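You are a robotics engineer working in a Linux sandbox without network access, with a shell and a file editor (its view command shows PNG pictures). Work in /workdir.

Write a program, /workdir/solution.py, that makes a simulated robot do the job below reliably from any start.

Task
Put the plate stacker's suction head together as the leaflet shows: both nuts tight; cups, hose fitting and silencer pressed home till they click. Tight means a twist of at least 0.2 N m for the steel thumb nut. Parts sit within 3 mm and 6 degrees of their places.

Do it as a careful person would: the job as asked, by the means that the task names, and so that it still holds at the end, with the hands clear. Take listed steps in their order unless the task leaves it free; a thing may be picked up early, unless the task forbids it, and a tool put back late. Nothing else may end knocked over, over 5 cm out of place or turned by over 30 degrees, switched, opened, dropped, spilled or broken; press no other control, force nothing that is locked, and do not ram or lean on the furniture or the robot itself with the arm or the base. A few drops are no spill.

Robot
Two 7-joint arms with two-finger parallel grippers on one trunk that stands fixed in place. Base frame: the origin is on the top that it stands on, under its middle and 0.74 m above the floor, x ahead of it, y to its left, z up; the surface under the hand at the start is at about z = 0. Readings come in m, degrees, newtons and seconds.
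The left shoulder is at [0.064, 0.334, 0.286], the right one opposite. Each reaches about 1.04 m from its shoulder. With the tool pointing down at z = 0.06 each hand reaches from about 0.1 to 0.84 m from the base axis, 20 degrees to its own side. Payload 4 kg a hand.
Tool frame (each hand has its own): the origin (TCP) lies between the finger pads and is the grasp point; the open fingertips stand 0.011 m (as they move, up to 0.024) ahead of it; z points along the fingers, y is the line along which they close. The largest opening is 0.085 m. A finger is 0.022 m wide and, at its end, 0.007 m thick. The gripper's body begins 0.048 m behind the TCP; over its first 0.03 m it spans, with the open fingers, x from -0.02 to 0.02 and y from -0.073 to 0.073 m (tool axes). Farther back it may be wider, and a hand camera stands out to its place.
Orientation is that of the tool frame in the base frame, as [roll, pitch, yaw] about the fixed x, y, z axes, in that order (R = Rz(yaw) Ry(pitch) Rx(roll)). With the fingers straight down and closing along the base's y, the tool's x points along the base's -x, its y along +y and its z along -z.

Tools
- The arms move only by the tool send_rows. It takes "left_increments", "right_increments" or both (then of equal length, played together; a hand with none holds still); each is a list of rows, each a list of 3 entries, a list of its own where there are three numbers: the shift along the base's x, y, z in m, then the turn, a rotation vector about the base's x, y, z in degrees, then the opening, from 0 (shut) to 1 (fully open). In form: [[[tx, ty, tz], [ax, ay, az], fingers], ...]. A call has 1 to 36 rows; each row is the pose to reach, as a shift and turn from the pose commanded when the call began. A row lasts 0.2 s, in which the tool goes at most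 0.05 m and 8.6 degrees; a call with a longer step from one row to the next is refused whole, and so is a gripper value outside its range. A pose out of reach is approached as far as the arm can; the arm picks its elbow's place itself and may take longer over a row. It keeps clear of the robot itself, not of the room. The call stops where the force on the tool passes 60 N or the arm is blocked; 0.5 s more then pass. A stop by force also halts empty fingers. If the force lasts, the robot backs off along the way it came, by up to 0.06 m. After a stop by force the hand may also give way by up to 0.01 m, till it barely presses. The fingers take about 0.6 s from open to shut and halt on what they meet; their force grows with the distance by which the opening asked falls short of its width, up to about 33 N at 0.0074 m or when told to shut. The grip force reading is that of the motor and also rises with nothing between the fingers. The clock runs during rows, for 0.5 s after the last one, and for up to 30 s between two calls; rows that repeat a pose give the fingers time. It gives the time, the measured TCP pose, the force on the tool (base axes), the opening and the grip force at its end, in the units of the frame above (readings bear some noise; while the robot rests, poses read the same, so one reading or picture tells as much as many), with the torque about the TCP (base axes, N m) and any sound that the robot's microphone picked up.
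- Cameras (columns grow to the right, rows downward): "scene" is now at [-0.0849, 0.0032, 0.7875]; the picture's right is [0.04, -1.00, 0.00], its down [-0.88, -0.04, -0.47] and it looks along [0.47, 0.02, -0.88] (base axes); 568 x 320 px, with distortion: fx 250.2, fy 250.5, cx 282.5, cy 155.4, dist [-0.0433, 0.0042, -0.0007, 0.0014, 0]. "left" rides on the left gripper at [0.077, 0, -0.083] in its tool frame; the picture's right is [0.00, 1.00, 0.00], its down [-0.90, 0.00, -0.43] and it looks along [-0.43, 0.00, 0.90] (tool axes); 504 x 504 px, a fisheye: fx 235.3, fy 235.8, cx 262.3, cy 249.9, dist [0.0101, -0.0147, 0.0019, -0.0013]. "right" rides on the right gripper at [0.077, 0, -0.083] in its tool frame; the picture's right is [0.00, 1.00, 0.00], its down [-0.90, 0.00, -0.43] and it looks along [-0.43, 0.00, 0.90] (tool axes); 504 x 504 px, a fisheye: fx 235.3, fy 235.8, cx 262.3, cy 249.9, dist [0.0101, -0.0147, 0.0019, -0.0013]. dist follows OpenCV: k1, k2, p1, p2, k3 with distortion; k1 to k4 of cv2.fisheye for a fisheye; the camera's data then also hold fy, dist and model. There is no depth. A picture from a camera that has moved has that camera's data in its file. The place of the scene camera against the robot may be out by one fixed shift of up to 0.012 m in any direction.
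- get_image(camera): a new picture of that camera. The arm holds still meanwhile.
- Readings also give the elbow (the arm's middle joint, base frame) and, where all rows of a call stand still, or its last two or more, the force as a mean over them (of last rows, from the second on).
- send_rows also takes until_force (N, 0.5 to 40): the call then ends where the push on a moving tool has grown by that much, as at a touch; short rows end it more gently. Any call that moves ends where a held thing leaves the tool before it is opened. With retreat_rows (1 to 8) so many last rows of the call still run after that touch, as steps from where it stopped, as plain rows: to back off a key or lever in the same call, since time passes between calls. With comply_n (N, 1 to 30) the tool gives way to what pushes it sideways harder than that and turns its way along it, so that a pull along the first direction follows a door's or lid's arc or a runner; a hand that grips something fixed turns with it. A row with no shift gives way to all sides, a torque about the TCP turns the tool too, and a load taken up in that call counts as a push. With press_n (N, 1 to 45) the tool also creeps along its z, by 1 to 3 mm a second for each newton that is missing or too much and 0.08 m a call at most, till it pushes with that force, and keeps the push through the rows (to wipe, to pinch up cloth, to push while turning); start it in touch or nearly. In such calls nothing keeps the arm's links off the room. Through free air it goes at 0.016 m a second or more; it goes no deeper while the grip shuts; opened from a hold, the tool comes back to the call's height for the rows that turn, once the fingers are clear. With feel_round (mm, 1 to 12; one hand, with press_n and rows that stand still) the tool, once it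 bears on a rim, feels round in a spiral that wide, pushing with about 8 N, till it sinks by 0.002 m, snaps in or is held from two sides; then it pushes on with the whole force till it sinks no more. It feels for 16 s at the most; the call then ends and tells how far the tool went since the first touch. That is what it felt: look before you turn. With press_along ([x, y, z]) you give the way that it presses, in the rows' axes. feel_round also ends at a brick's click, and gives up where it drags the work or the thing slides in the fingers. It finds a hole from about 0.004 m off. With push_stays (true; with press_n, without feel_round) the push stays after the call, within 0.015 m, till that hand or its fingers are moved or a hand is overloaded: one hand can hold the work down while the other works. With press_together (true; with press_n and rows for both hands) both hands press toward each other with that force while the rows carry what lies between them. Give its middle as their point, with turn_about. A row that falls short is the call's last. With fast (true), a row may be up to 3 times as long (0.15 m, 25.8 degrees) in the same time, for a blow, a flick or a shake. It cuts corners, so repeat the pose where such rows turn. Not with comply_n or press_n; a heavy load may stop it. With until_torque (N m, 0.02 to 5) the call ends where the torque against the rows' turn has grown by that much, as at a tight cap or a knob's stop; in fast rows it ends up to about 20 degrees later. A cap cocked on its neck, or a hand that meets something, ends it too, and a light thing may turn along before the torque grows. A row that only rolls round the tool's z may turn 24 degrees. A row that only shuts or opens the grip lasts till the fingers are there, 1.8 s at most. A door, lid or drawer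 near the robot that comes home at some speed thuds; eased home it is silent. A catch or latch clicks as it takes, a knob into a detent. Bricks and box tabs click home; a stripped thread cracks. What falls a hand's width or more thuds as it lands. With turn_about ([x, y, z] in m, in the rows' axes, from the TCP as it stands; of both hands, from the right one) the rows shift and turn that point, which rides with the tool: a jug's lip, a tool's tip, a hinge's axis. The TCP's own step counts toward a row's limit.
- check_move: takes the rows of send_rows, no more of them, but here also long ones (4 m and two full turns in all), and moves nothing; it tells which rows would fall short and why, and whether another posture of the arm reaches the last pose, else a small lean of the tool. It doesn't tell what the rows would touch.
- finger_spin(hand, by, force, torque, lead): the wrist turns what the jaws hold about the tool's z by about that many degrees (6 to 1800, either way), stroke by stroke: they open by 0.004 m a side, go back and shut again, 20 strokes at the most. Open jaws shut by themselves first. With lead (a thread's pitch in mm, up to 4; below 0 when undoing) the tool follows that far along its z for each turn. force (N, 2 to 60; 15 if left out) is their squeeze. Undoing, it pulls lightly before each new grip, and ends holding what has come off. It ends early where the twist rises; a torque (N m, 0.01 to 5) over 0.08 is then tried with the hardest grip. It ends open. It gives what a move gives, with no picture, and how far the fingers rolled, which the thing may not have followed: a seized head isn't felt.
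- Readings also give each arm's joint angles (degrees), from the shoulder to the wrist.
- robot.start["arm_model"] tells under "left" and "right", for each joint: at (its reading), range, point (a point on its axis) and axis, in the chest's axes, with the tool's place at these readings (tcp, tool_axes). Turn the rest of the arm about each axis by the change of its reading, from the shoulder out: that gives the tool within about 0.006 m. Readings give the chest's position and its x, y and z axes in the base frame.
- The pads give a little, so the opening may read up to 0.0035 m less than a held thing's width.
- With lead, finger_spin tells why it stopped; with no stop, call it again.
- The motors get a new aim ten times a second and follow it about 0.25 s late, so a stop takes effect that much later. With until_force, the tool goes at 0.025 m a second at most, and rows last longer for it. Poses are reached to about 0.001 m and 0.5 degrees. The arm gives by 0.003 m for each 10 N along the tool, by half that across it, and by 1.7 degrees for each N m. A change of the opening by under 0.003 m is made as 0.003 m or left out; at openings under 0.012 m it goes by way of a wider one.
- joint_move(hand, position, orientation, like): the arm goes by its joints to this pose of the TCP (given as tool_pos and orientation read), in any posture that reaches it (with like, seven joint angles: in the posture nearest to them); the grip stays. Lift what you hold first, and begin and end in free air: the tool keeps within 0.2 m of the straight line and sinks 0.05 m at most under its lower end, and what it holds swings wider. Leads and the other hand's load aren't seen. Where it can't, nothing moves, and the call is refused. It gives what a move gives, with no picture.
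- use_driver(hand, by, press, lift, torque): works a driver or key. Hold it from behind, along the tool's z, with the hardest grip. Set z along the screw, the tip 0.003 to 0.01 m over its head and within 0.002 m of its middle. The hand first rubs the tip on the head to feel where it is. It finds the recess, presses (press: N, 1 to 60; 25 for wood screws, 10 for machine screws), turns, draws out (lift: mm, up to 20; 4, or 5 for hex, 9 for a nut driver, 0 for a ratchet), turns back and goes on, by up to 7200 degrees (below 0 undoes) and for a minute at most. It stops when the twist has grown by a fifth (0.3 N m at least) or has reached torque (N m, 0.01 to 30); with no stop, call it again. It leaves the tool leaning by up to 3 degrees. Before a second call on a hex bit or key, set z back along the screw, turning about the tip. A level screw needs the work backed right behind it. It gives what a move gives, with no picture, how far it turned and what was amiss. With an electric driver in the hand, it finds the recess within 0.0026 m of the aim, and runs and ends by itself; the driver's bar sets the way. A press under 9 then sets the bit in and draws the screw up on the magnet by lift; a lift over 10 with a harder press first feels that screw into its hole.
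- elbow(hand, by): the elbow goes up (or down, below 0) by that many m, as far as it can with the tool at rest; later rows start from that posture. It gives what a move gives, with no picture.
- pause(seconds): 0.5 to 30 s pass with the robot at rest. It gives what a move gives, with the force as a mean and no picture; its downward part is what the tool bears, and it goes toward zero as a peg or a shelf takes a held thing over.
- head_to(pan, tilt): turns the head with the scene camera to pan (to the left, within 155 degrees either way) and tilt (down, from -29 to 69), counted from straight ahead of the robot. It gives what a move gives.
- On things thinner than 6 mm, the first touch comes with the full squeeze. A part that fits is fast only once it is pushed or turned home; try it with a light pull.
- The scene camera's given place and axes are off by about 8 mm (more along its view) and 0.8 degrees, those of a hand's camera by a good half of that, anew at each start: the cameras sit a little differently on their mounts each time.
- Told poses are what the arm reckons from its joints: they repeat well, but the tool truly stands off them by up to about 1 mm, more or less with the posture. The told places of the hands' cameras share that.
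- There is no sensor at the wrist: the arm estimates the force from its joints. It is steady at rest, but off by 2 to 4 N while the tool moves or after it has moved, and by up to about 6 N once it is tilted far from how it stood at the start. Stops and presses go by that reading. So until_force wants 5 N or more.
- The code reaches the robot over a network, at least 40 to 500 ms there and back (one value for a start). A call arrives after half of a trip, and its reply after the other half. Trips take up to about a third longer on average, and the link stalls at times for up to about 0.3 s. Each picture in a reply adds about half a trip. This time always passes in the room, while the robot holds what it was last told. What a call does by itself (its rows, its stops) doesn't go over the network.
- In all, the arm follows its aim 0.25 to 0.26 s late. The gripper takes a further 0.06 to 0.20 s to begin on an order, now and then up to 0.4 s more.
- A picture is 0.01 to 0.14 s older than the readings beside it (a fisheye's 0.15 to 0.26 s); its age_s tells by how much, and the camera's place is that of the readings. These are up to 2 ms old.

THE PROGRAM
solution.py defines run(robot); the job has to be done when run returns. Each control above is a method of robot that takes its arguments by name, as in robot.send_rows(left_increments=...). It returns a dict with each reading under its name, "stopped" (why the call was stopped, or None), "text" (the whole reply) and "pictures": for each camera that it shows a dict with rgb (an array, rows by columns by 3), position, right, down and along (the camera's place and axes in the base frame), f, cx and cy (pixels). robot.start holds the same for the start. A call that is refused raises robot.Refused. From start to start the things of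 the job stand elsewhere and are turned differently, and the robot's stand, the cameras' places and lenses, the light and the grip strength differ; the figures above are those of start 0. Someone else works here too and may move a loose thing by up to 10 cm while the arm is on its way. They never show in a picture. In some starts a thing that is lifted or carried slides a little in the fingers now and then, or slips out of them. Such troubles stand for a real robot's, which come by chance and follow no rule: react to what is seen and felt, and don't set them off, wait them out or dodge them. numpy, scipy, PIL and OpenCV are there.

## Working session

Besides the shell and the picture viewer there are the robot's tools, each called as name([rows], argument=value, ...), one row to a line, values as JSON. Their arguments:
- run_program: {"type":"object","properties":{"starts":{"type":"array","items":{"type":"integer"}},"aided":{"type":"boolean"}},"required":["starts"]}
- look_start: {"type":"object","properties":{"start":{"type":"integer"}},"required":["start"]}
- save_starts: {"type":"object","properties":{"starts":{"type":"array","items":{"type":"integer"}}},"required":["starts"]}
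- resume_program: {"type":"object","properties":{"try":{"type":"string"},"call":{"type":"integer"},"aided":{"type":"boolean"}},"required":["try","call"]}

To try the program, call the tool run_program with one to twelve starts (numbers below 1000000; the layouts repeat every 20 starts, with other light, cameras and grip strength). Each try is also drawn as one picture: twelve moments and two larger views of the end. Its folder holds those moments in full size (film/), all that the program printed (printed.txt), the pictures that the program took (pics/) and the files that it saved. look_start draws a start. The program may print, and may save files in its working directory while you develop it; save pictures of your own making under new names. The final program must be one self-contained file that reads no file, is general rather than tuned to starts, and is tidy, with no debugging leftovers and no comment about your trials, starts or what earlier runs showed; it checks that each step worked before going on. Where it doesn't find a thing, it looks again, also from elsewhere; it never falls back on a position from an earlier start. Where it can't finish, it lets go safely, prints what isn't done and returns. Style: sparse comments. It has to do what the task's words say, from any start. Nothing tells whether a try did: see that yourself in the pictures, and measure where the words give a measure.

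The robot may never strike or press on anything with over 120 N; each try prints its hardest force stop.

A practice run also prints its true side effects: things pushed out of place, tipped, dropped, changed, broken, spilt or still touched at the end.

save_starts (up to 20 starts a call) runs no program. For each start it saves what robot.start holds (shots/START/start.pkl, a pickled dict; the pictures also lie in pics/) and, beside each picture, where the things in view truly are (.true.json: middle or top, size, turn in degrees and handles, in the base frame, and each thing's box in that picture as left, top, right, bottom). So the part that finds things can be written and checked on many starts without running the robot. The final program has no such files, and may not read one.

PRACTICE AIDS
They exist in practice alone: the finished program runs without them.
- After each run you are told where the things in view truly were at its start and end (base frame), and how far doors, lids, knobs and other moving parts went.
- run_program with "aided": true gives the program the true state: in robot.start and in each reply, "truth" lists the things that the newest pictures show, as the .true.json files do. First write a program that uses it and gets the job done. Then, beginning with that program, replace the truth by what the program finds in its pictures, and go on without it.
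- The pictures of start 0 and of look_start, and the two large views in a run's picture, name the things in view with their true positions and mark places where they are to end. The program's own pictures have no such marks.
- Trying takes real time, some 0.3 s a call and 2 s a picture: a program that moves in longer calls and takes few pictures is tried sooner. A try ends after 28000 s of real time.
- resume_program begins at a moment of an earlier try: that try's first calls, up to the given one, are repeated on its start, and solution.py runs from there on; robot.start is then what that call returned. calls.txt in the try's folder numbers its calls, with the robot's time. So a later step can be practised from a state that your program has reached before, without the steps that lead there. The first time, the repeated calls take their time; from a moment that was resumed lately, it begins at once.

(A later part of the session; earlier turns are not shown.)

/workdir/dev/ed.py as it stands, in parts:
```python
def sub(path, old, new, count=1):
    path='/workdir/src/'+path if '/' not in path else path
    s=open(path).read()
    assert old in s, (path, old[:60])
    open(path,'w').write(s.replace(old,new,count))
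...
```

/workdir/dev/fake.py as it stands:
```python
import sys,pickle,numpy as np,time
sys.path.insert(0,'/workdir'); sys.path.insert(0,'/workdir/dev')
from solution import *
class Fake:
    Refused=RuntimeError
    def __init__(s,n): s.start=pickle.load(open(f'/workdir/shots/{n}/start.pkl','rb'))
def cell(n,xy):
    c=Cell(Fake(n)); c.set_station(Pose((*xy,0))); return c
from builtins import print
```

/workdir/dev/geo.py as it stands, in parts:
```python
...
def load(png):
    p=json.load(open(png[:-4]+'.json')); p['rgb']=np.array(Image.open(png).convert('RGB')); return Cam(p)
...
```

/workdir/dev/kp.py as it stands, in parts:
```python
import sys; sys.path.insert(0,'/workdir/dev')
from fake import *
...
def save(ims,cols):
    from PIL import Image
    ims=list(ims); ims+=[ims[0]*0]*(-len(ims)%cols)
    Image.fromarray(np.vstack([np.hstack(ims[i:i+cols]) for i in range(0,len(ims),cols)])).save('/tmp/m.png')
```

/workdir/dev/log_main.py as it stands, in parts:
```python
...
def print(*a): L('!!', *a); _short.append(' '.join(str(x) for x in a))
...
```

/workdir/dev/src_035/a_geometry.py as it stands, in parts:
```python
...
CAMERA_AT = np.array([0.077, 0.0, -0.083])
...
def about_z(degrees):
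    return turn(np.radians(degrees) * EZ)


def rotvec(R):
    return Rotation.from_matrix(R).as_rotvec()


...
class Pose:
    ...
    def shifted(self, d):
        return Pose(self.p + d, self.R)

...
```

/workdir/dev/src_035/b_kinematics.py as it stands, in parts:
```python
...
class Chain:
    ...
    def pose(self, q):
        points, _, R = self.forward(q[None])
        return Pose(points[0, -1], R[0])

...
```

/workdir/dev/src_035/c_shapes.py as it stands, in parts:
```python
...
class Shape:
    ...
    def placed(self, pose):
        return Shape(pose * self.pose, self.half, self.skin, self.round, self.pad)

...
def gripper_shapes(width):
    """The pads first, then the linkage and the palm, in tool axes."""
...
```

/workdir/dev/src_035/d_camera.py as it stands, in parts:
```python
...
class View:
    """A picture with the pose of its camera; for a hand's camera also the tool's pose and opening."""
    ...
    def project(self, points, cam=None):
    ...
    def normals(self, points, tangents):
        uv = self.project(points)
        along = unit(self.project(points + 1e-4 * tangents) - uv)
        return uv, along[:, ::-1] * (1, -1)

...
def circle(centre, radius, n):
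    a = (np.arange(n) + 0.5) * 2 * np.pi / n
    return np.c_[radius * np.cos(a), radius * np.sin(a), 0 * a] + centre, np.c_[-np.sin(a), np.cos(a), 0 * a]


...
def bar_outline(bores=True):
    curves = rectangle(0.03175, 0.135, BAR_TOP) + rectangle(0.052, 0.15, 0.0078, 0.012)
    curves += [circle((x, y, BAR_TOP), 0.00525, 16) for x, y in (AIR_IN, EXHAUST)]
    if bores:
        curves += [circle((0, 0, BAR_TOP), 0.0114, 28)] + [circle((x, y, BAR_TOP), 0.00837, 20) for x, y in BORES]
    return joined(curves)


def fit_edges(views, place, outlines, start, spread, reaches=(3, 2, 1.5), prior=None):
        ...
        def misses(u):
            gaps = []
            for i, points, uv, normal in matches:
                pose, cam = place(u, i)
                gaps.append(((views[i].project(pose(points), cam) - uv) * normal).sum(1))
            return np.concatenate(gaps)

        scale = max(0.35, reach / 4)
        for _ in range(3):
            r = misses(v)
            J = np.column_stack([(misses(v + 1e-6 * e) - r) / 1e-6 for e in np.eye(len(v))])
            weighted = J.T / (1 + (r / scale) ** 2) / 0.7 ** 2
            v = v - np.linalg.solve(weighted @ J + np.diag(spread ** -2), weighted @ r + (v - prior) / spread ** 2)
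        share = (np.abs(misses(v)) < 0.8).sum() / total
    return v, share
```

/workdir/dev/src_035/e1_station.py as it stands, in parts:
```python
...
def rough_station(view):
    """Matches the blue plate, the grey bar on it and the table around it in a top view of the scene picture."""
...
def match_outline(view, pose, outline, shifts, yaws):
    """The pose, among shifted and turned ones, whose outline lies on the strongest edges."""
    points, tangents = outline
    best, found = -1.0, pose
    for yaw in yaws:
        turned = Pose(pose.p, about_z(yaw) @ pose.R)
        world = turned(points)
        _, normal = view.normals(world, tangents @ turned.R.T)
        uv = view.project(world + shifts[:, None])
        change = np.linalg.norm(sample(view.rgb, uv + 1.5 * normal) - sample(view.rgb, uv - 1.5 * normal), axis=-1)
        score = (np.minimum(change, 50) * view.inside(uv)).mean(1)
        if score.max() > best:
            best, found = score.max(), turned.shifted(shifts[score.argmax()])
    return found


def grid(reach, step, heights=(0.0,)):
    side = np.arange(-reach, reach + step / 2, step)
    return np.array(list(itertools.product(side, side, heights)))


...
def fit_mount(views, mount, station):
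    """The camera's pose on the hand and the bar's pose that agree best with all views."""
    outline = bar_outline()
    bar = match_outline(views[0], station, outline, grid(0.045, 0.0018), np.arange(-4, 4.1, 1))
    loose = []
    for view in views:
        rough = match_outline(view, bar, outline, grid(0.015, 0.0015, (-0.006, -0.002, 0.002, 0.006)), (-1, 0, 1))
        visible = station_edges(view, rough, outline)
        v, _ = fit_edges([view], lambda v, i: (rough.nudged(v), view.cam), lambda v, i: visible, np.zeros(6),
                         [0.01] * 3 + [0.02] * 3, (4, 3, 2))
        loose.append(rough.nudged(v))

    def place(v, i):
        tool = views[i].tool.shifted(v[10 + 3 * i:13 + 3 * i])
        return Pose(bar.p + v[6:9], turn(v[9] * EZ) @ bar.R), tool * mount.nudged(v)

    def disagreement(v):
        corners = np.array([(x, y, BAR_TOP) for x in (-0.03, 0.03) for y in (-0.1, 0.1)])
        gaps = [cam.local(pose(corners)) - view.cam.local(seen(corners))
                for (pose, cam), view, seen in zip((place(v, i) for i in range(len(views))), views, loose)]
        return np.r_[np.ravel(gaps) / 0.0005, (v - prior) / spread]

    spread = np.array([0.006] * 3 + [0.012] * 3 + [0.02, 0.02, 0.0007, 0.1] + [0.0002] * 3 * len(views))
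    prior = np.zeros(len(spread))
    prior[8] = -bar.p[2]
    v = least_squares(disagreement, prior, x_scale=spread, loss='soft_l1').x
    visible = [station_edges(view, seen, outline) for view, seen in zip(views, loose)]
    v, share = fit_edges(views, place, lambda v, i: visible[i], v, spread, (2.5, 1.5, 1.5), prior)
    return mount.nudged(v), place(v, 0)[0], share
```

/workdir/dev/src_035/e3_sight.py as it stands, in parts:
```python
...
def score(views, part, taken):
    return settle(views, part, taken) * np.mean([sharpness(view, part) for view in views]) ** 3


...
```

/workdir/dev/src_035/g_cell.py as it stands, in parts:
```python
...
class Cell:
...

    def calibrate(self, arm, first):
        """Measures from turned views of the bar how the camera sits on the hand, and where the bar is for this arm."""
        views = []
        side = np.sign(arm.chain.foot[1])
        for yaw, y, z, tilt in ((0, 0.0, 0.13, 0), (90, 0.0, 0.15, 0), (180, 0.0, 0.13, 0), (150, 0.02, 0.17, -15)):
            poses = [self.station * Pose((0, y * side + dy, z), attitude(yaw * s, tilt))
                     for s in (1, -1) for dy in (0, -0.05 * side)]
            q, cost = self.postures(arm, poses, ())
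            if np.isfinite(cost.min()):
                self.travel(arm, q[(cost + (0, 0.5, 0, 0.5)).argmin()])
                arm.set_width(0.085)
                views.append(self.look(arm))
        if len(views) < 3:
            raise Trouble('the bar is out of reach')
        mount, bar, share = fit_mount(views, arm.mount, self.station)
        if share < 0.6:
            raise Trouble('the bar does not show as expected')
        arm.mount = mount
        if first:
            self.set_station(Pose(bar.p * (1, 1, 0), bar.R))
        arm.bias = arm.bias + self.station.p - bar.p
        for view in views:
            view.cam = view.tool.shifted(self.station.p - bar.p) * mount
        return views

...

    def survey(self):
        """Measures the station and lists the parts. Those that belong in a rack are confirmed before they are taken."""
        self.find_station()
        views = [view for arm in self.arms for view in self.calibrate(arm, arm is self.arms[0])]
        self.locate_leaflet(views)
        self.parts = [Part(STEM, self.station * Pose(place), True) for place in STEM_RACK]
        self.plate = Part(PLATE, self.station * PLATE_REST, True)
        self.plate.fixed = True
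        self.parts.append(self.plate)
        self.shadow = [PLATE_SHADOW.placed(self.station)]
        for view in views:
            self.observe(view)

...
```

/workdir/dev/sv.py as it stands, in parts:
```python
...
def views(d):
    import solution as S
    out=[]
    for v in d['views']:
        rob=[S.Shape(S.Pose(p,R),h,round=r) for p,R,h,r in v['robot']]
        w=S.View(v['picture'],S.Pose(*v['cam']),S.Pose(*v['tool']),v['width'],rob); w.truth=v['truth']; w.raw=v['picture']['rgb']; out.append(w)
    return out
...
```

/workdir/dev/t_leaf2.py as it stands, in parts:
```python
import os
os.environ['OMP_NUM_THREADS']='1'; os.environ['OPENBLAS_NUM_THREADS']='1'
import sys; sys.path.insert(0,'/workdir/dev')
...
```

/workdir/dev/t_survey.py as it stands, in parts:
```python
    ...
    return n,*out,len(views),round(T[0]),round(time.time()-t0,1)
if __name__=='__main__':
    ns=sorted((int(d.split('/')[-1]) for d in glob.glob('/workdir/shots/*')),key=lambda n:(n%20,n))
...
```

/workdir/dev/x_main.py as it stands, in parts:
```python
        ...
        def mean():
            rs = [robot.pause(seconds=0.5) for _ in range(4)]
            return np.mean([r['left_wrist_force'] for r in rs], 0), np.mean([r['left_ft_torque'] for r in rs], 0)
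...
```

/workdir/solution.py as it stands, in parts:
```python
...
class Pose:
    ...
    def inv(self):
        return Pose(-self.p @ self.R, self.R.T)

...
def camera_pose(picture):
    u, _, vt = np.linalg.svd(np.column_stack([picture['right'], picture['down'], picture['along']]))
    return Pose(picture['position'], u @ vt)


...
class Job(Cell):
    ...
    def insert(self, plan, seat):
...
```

View /tmp/m.png

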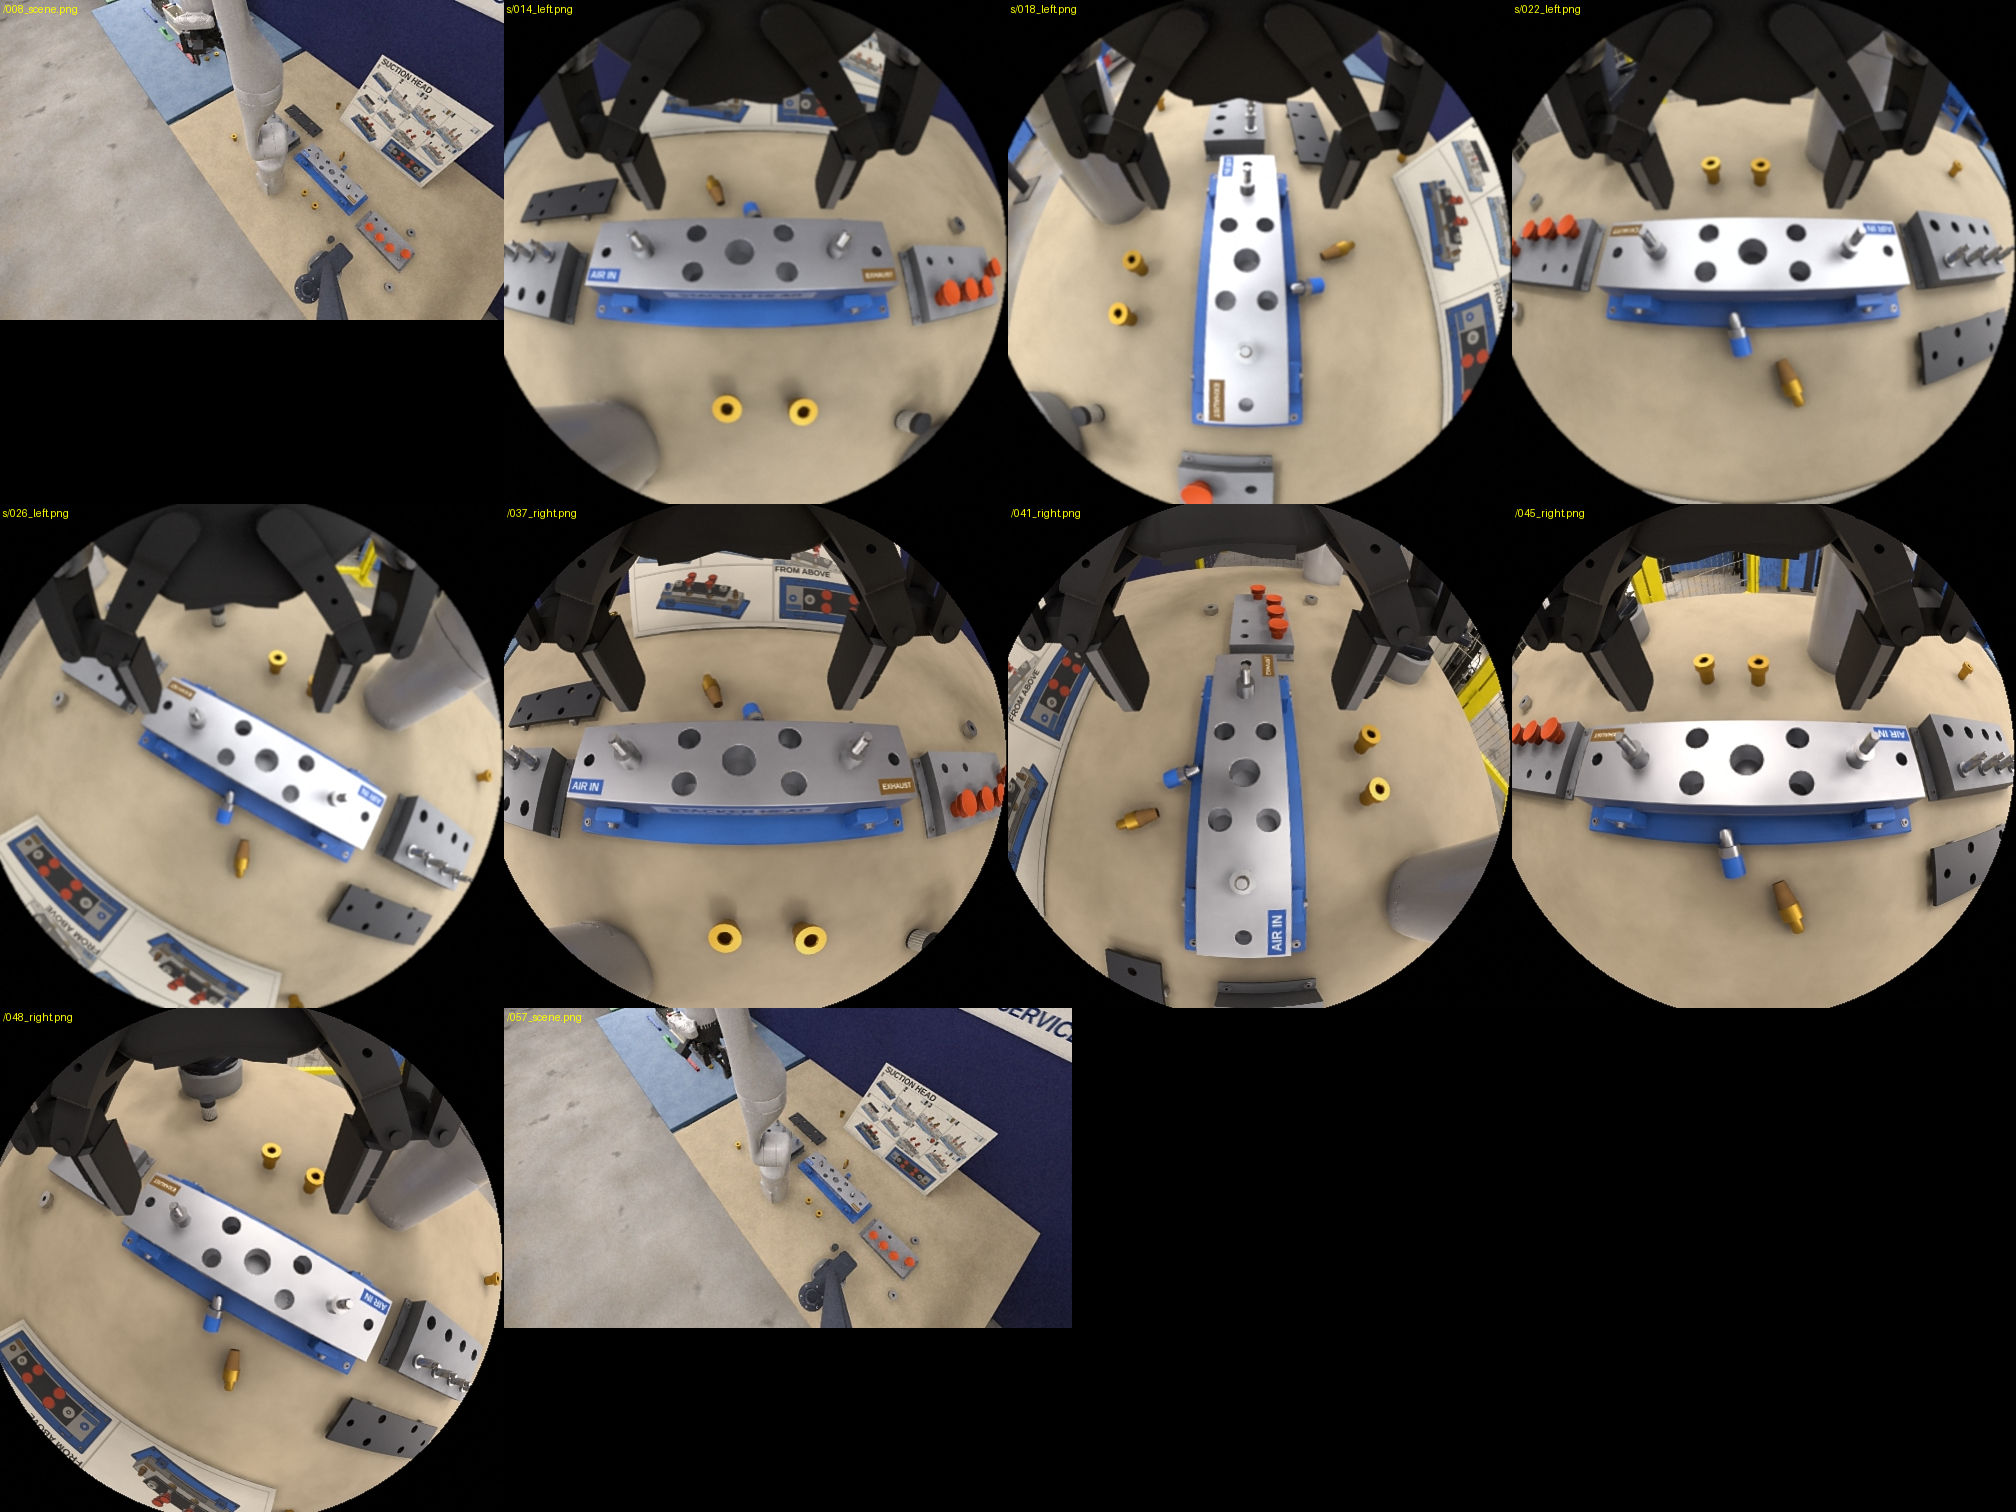

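```bash
cd /workdir && cat runs/037_start938/pics/000_left.json; echo; cat runs/037_start938/pics/000_right.json; echo; cat runs/037_start938/pics/037_right.json; echo; python - <<'EOF'
import glob,pickle,numpy as np,sys
sys.path.insert(0,'/workdir')
from solution import *
rows=[]
for d in sorted(glob.glob('shots/*')):
    s=pickle.load(open(d+'/start.pkl','rb'))
    for side in ('left','right'):
        t=Pose(s[side+'_tool_pos'],Rotation.from_euler('xyz',s[side+'_orientation'],degrees=True).as_matrix())
        m=t.inv()*camera_pose(s['pictures'][side]); p=s['pictures'][side]
        rows.append([*m.p*1e3,*m.axis,p['f'],p['cx'],p['cy']])
rows=np.array(rows); np.set_printoptions(suppress=True,precision=3,linewidth=150)
print(rows.min(0),rows.max(0),rows.mean(0),rows.std(0),sep='\n')
EOF
```

```text
{"position": [0.2817, 0.4785, 0.4271], "right": [0.0015, 1.0, 0.0006], "down": [0.903, -0.0017, 0.4296], "along": [0.4296, -0.0001, -0.903], "f": 235.3, "cx": 262.3, "cy": 249.9, "fy": 235.8, "dist": [0.0101, -0.0147, 0.0019, -0.0013], "model": "fisheye", "age_s": 0.169}
{"position": [0.3, 0.0221, 0.3952], "right": [0.0009, 1.0, 0.0008], "down": [0.9026, -0.0012, 0.4305], "along": [0.4305, 0.0003, -0.9026], "f": 235.3, "cx": 262.3, "cy": 249.9, "fy": 235.8, "dist": [0.0101, -0.0147, 0.0019, -0.0013], "model": "fisheye", "age_s": 0.164}
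{"position": [0.1645, 0.211, 0.2135], "right": [0.0033, 1.0, 0.0016], "down": [0.9033, -0.0037, 0.4289], "along": [0.4289, 0.0001, -0.9033], "f": 235.3, "cx": 262.3, "cy": 249.9, "fy": 235.8, "dist": [0.0101, -0.0147, 0.0019, -0.0013], "model": "fisheye", "age_s": 0.179}
[ 74.854  -2.133 -84.3    -0.433  -0.002   0.901 235.3   262.3   249.9  ]
[ 79.101   1.82  -80.429  -0.428   0.003   0.904 235.3   262.3   249.9  ]
[ 77.005   0.037 -83.567  -0.43    0.      0.903 235.3   262.3   249.9  ]
[0.911 0.868 0.586 0.001 0.001 0.    0.    0.    0.   ]
```

save_starts(starts=[938])

```text
shots/938: start.pkl, pics/000_scene.true.json, pics/000_right.true.json, pics/000_left.true.json
```

```bash
cd /workdir && cat > dev/t_mount.py <<'EOF'
import os
os.environ['OMP_NUM_THREADS']='1'; os.environ['OPENBLAS_NUM_THREADS']='1'
import sys,glob,json; sys.path.insert(0,'/workdir/dev')
from kp import *
from PIL import Image
np.set_printoptions(suppress=True,precision=2,linewidth=170)
NOM=np.column_stack([[0,1,0],[-np.cos(np.radians(25.47)),0,-np.sin(np.radians(25.47))],[-np.sin(np.radians(25.47)),0,np.cos(np.radians(25.47))]])
MOUNT=Pose(CAMERA_AT,NOM)
def pic(f):
    p=json.load(open(f[:-3]+'json')); p['rgb']=np.array(Image.open(f).convert('RGB')); return p
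def views_of(run,side,skip=0):
    fs=sorted(glob.glob(f'/workdir/runs/{run}/pics/*_{side}.png'),key=lambda f:int(f.split('/')[-1].split('_')[0]))[1+skip:5+skip]
    out=[]
    for f in fs:
        p=pic(f); cam=camera_pose(p); tool=cam*MOUNT.inv()
        w=View(p,cam,tool,0.085,[s.placed(tool) for s in sum(gripper_shapes(0.085),[])]); w.raw=p['rgb']; out.append(w)
    return out
def rough(run):
    f=sorted(glob.glob(f'/workdir/runs/{run}/pics/*_scene.png'),key=lambda f:int(f.split('/')[-1].split('_')[0]))[1]; p=pic(f)
    return rough_station(View(p,camera_pose(p)))
def report(mount,bar,share):
    d=MOUNT.inv()*mount
    return f'shift {d.p*1e3} turn {np.degrees(rotvec(d.R))} bar {bar.p*1e3} share {share:.2f}'
if __name__=='__main__':
    run='037_start938'; st=rough(run); print(st.p)
    ims=[]
    for side in ('left','right'):
        ws=views_of(run,side); m,bar,share=fit_mount(ws,MOUNT,st); print(side,report(m,bar,share))
        if side=='left': st=Pose(bar.p*(1,1,0),bar.R)
        for w in ws:
            im=np.ascontiguousarray(w.raw).copy()
            for u in w.project(bar(bar_outline()[0]),w.tool*m): cv2.circle(im,tuple(int(a+.5) for a in u),1,(0,255,0),-1)
            ims.append(im[::-1,::-1])
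    save(ims,4)
EOF
python dev/t_mount.py
```

```text
[0.24 0.21 0.  ]
left shift [-3.32 -3.81 -4.74] turn [-0.63  0.27 -0.01] bar [240.12 209.71   0.11] share 0.96
right shift [-7.67  4.13  0.44] turn [-0.39  0.64 -0.89] bar [213.1  209.96   0.09] share 0.18
```

View /tmp/m.png

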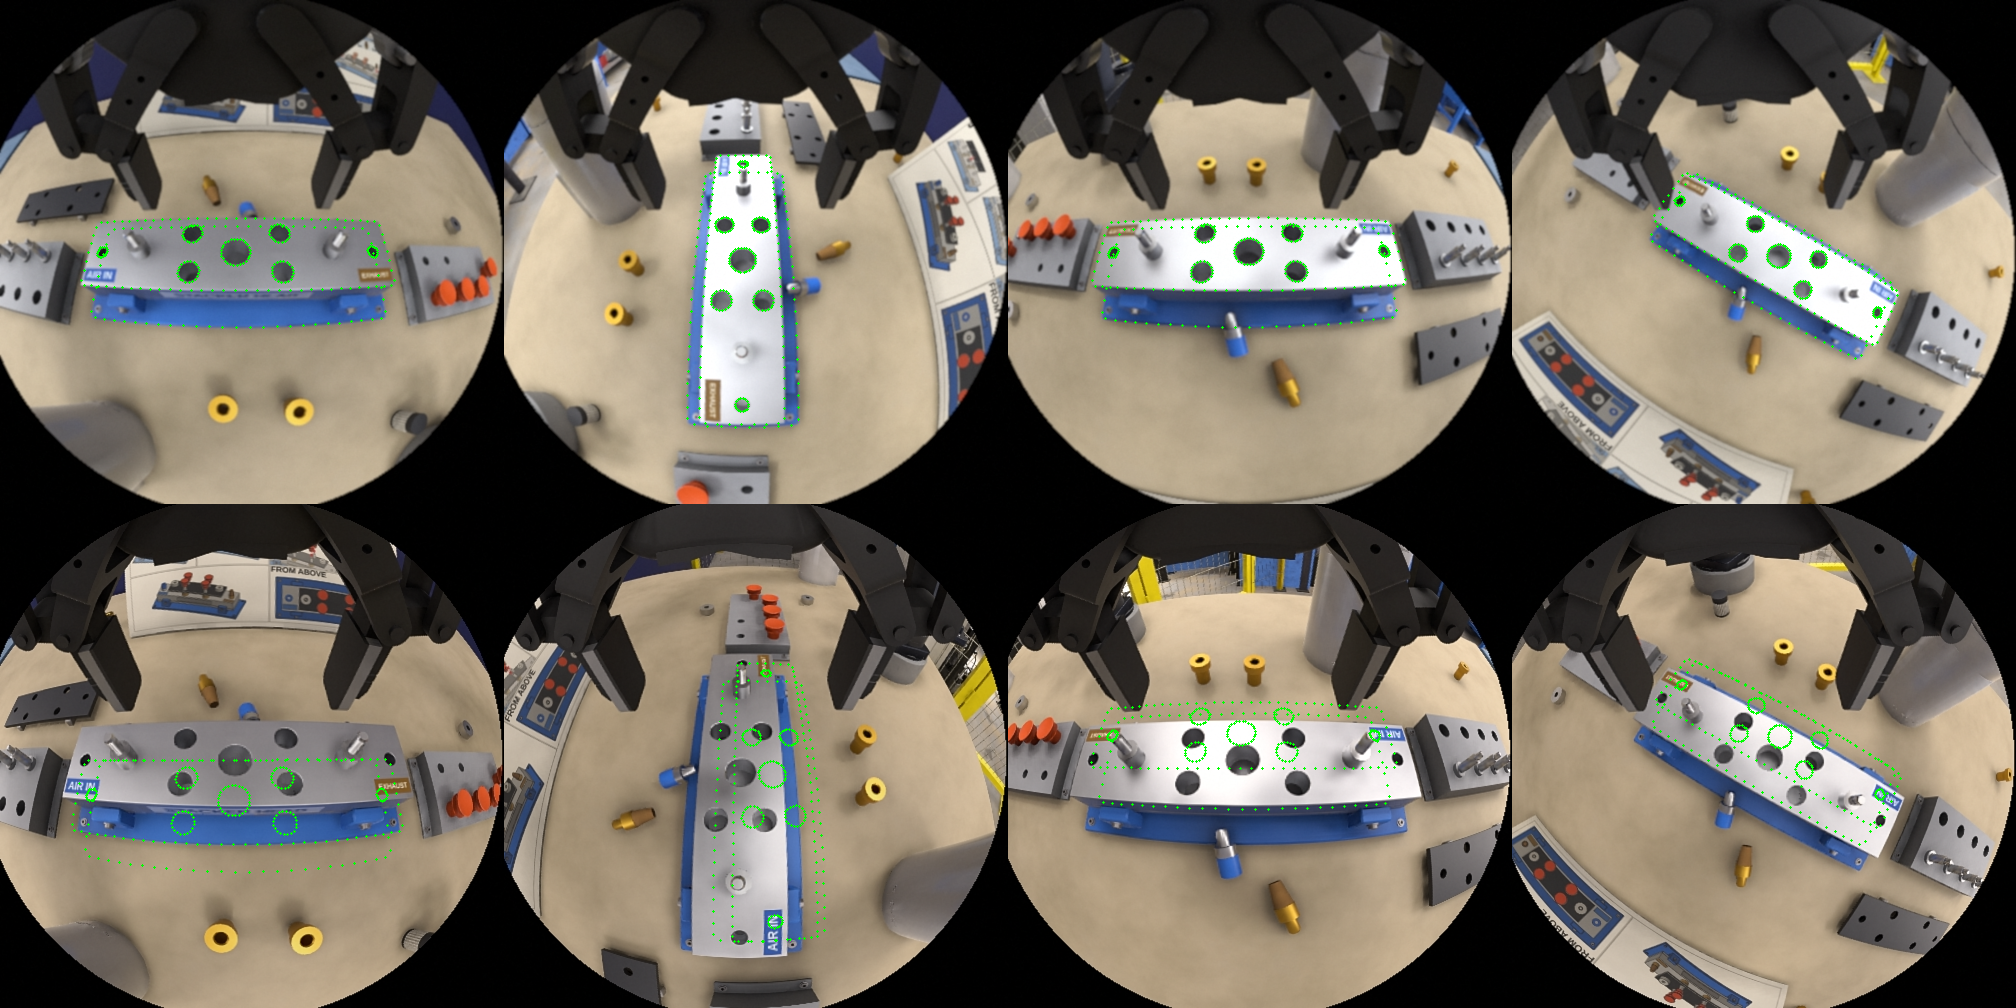

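```bash
cd /workdir && cat > /tmp/e.py <<'EOF'
import sys; sys.path.insert(0,'/workdir/dev')
from ed import *
sub('src/d_camera.py','''    for yaw in yaws:
        turned = Pose(pose.p, about_z(yaw) @ pose.R)
        world = turned(points)
        _, normal = view.normals(world, tangents @ turned.R.T)
        uv = view.project(world + shifts[:, None])
''','''    for yaw, batch in itertools.product(yaws, np.array_split(shifts, 1 + len(shifts) // 3000)):
        turned = Pose(pose.p, about_z(yaw) @ pose.R)
        world = turned(points)
        _, normal = view.normals(world, tangents @ turned.R.T)
        uv = view.project(world + batch[:, None])
''')
sub('src/d_camera.py','turned.shifted(shifts[score.argmax()])','turned.shifted(batch[score.argmax()])')
sub('src/d_camera.py','''    bar = match_outline(views[0], station, outline, grid(0.045, 0.0018), np.arange(-4, 4.1, 1))
''','''    bar = match_outline(views[0], station, outline, grid(0.045, 0.0018, np.arange(-5, 6) * 0.005), range(-4, 5))
''')
sub('src/d_camera.py','grid(0.015, 0.0015, (-0.006, -0.002, 0.002, 0.006))','grid(0.036, 0.0015, (-0.006, -0.002, 0.002, 0.006))')
sub('src/d_camera.py','''np.array([0.006] * 3 + [0.012] * 3''','''np.array([0.006, 0.006, 0.01] + [0.012] * 3''')
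sub('src/g_cell.py','def calibrate(self, arm, first):','def calibrate(self, arm, lift):')
sub('src/g_cell.py','Pose((0, y * side + dy, z), attitude','Pose((0, y * side + dy, z + lift), attitude')
sub('src/g_cell.py','''        if first:
''','''        if arm is self.arms[0]:
''')
sub('src/g_cell.py','def survey(self):','def survey(self, lift):')
sub('src/g_cell.py','self.calibrate(arm, arm is self.arms[0])','self.calibrate(arm, lift)')
sub('src/i_steps.py','''        for _ in range(3):
            try:
                return self.survey()''','''        for lift in (0.0, 0.025, 0.05):
            try:
                return self.survey(lift)''')
EOF
python /tmp/e.py && ./build.sh && sed -i 's/_wrap(Job, .survey., lambda r, job:/_wrap(Job, "survey", lambda r, job, *a:/' dev/log_main.py && time python dev/t_mount.py
```

```text
Traceback (most recent call last):
  File "/tmp/e.py", line 3, in <module>
    sub('src/d_camera.py','''    for yaw in yaws:
    ~~~^^^^^^^^^^^^^^^^^^^^^^^^^^^^^^^^^^^^^^^^^^
  File "/workdir/dev/ed.py", line 4, in sub
    assert old in s, (path, old[:60])
           ^^^^^^^^
AssertionError: ('src/d_camera.py', '    for yaw in yaws:\n        turned = Pose(pose.p, about_z(y')
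```

View /tmp/m.png

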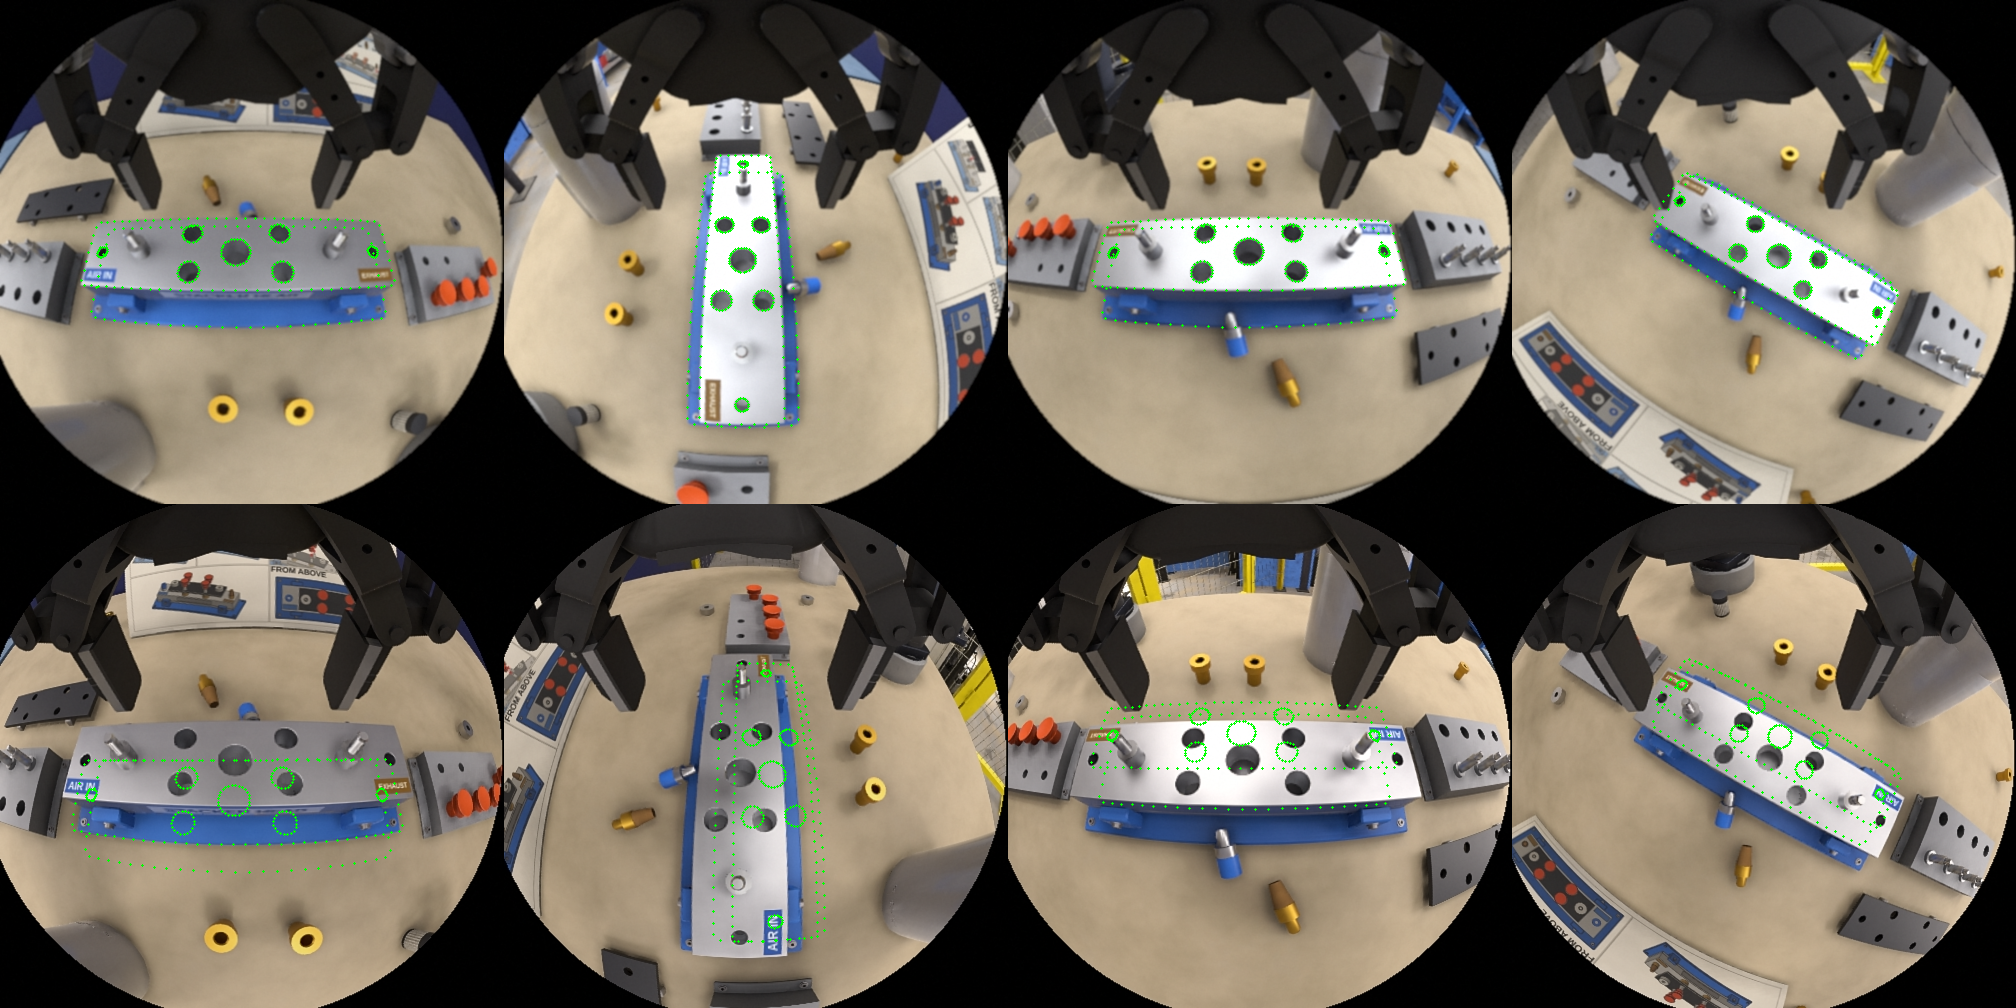

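```bash
cd /workdir && cat /tmp/e.py && cat dev/t_mount.py
```

```text
import sys; sys.path.insert(0,'/workdir/dev')
from ed import *
sub('src/d_camera.py','''    for yaw in yaws:
        turned = Pose(pose.p, about_z(yaw) @ pose.R)
        world = turned(points)
        _, normal = view.normals(world, tangents @ turned.R.T)
        uv = view.project(world + shifts[:, None])
''','''    for yaw, batch in itertools.product(yaws, np.array_split(shifts, 1 + len(shifts) // 3000)):
        turned = Pose(pose.p, about_z(yaw) @ pose.R)
        world = turned(points)
        _, normal = view.normals(world, tangents @ turned.R.T)
        uv = view.project(world + batch[:, None])
''')
sub('src/d_camera.py','turned.shifted(shifts[score.argmax()])','turned.shifted(batch[score.argmax()])')
sub('src/d_camera.py','''    bar = match_outline(views[0], station, outline, grid(0.045, 0.0018), np.arange(-4, 4.1, 1))
''','''    bar = match_outline(views[0], station, outline, grid(0.045, 0.0018, np.arange(-5, 6) * 0.005), range(-4, 5))
''')
sub('src/d_camera.py','grid(0.015, 0.0015, (-0.006, -0.002, 0.002, 0.006))','grid(0.036, 0.0015, (-0.006, -0.002, 0.002, 0.006))')
sub('src/d_camera.py','''np.array([0.006] * 3 + [0.012] * 3''','''np.array([0.006, 0.006, 0.01] + [0.012] * 3''')
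sub('src/g_cell.py','def calibrate(self, arm, first):','def calibrate(self, arm, lift):')
sub('src/g_cell.py','Pose((0, y * side + dy, z), attitude','Pose((0, y * side + dy, z + lift), attitude')
sub('src/g_cell.py','''        if first:
''','''        if arm is self.arms[0]:
''')
sub('src/g_cell.py','def survey(self):','def survey(self, lift):')
sub('src/g_cell.py','self.calibrate(arm, arm is self.arms[0])','self.calibrate(arm, lift)')
sub('src/i_steps.py','''        for _ in range(3):
            try:
                return self.survey()''','''        for lift in (0.0, 0.025, 0.05):
            try:
                return self.survey(lift)''')
import os
os.environ['OMP_NUM_THREADS']='1'; os.environ['OPENBLAS_NUM_THREADS']='1'
import sys,glob,json; sys.path.insert(0,'/workdir/dev')
from kp import *
from PIL import Image
np.set_printoptions(suppress=True,precision=2,linewidth=170)
NOM=np.column_stack([[0,1,0],[-np.cos(np.radians(25.47)),0,-np.sin(np.radians(25.47))],[-np.sin(np.radians(25.47)),0,np.cos(np.radians(25.47))]])
MOUNT=Pose(CAMERA_AT,NOM)
def pic(f):
    p=json.load(open(f[:-3]+'json')); p['rgb']=np.array(Image.open(f).convert('RGB')); return p
def views_of(run,side,skip=0):
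    fs=sorted(glob.glob(f'/workdir/runs/{run}/pics/*_{side}.png'),key=lambda f:int(f.split('/')[-1].split('_')[0]))[1+skip:5+skip]
    out=[]
    for f in fs:
        p=pic(f); cam=camera_pose(p); tool=cam*MOUNT.inv()
        w=View(p,cam,tool,0.085,[s.placed(tool) for s in sum(gripper_shapes(0.085),[])]); w.raw=p['rgb']; out.append(w)
    return out
def rough(run):
    f=sorted(glob.glob(f'/workdir/runs/{run}/pics/*_scene.png'),key=lambda f:int(f.split('/')[-1].split('_')[0]))[1]; p=pic(f)
    return rough_station(View(p,camera_pose(p)))
def report(mount,bar,share):
    d=MOUNT.inv()*mount
    return f'shift {d.p*1e3} turn {np.degrees(rotvec(d.R))} bar {bar.p*1e3} share {share:.2f}'
if __name__=='__main__':
    run='037_start938'; st=rough(run); print(st.p)
    ims=[]
    for side in ('left','right'):
        ws=views_of(run,side); m,bar,share=fit_mount(ws,MOUNT,st); print(side,report(m,bar,share))
        if side=='left': st=Pose(bar.p*(1,1,0),bar.R)
        for w in ws:
            im=np.ascontiguousarray(w.raw).copy()
            for u in w.project(bar(bar_outline()[0]),w.tool*m): cv2.circle(im,tuple(int(a+.5) for a in u),1,(0,255,0),-1)
            ims.append(im[::-1,::-1])
    save(ims,4)
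```

```bash
cd /workdir && cat src/e1_station.py
```

```text
# ---------------------------------------------------------------- finding the station

def rough_station(view):
    """Matches the blue plate, the grey bar on it and the table around it in a top view of the scene picture."""
    cell = 0.004
    x, y = np.meshgrid(np.arange(-0.1, 0.8, cell), np.arange(-0.8, 0.8, cell), indexing='ij')
    layers = []
    for z in (0.008, BAR_TOP):
        rgb = sample(view.rgb, view.project(np.stack([x, y, np.full_like(x, z)], -1))) + 8
        layers.append(np.log(rgb[..., 2] / rgb[..., 0]))
    table = np.median(layers[0][(np.abs(x - 0.25) < 0.2) & (np.abs(y) < 0.35)])
    low, high = (layer - table for layer in layers)
    blue, plain, grey = low > 0.8, np.abs(low) < 0.12, (high > 0.15) & (high < 0.7)
    u, v = np.meshgrid(np.arange(-50, 51) * cell, np.arange(-50, 51) * cell, indexing='ij')
    best, found = 1.6, None
    for yaw in range(-30, 31, 2):
        a, b, _ = np.moveaxis(np.stack([u, v, 0 * u], -1) @ about_z(yaw), -1, 0)
        zones = ((blue, (a > -0.052) & (a < -0.032) & (np.abs(b) < 0.15)),
                 (grey, (np.abs(a) < 0.03) & (np.abs(b) < 0.135)),
                 (plain, ((a > -0.075) & (a < -0.056) & (np.abs(b) < 0.15))
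                  | ((np.abs(a + 0.01) < 0.05) & (np.abs(np.abs(b) - 0.165) < 0.012))))
        shares = [cv2.filter2D(mask.astype(np.float32), -1, np.float32(zone / zone.sum())) for mask, zone in zones]
        score = np.where(shares[0] > 0.4, sum(shares), 0)
        i = np.unravel_index(score.argmax(), score.shape)
        if score[i] > best:
            best, found = score[i], Pose((x[i], y[i], 0), about_z(yaw))
    return found


def match_outline(view, pose, outline, shifts, yaws):
    """The pose, among shifted and turned ones, whose outline lies on the strongest edges."""
    points, tangents = outline
    best, found = -1.0, pose
    for yaw in yaws:
        turned = Pose(pose.p, about_z(yaw) @ pose.R)
        world = turned(points)
        _, normal = view.normals(world, tangents @ turned.R.T)
        uv = view.project(world + shifts[:, None])
        change = np.linalg.norm(sample(view.rgb, uv + 1.5 * normal) - sample(view.rgb, uv - 1.5 * normal), axis=-1)
        score = (np.minimum(change, 50) * view.inside(uv)).mean(1)
        if score.max() > best:
            best, found = score.max(), turned.shifted(shifts[score.argmax()])
    return found


def grid(reach, step, heights=(0.0,)):
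    side = np.arange(-reach, reach + step / 2, step)
    return np.array(list(itertools.product(side, side, heights)))


def station_edges(view, pose, outline, shapes=()):
    points, tangents = outline
    seen = view.in_sight(pose(points), [s.placed(pose) for s in FIXTURES] + list(shapes))
    return points[seen], tangents[seen]


def fit_mount(views, mount, station):
    """The camera's pose on the hand and the bar's pose that agree best with all views."""
    outline = bar_outline()
    bar = match_outline(views[0], station, outline, grid(0.045, 0.0018), np.arange(-4, 4.1, 1))
    loose = []
    for view in views:
        rough = match_outline(view, bar, outline, grid(0.015, 0.0015, (-0.006, -0.002, 0.002, 0.006)), (-1, 0, 1))
        visible = station_edges(view, rough, outline)
        v, _ = fit_edges([view], lambda v, i: (rough.nudged(v), view.cam), lambda v, i: visible, np.zeros(6),
                         [0.01] * 3 + [0.02] * 3, (4, 3, 2))
        loose.append(rough.nudged(v))

    def place(v, i):
        tool = views[i].tool.shifted(v[10 + 3 * i:13 + 3 * i])
        return Pose(bar.p + v[6:9], turn(v[9] * EZ) @ bar.R), tool * mount.nudged(v)

    def disagreement(v):
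        corners = np.array([(x, y, BAR_TOP) for x in (-0.03, 0.03) for y in (-0.1, 0.1)])
        gaps = [cam.local(pose(corners)) - view.cam.local(seen(corners))
                for (pose, cam), view, seen in zip((place(v, i) for i in range(len(views))), views, loose)]
        return np.r_[np.ravel(gaps) / 0.0005, (v - prior) / spread]

    spread = np.array([0.006] * 3 + [0.012] * 3 + [0.02, 0.02, 0.0007, 0.1] + [0.0002] * 3 * len(views))
    prior = np.zeros(len(spread))
    prior[8] = -bar.p[2]
    v = least_squares(disagreement, prior, x_scale=spread, loss='soft_l1').x
    visible = [station_edges(view, seen, outline) for view, seen in zip(views, loose)]
    v, share = fit_edges(views, place, lambda v, i: visible[i], v, spread, (2.5, 1.5, 1.5), prior)
    return mount.nudged(v), place(v, 0)[0], share
```

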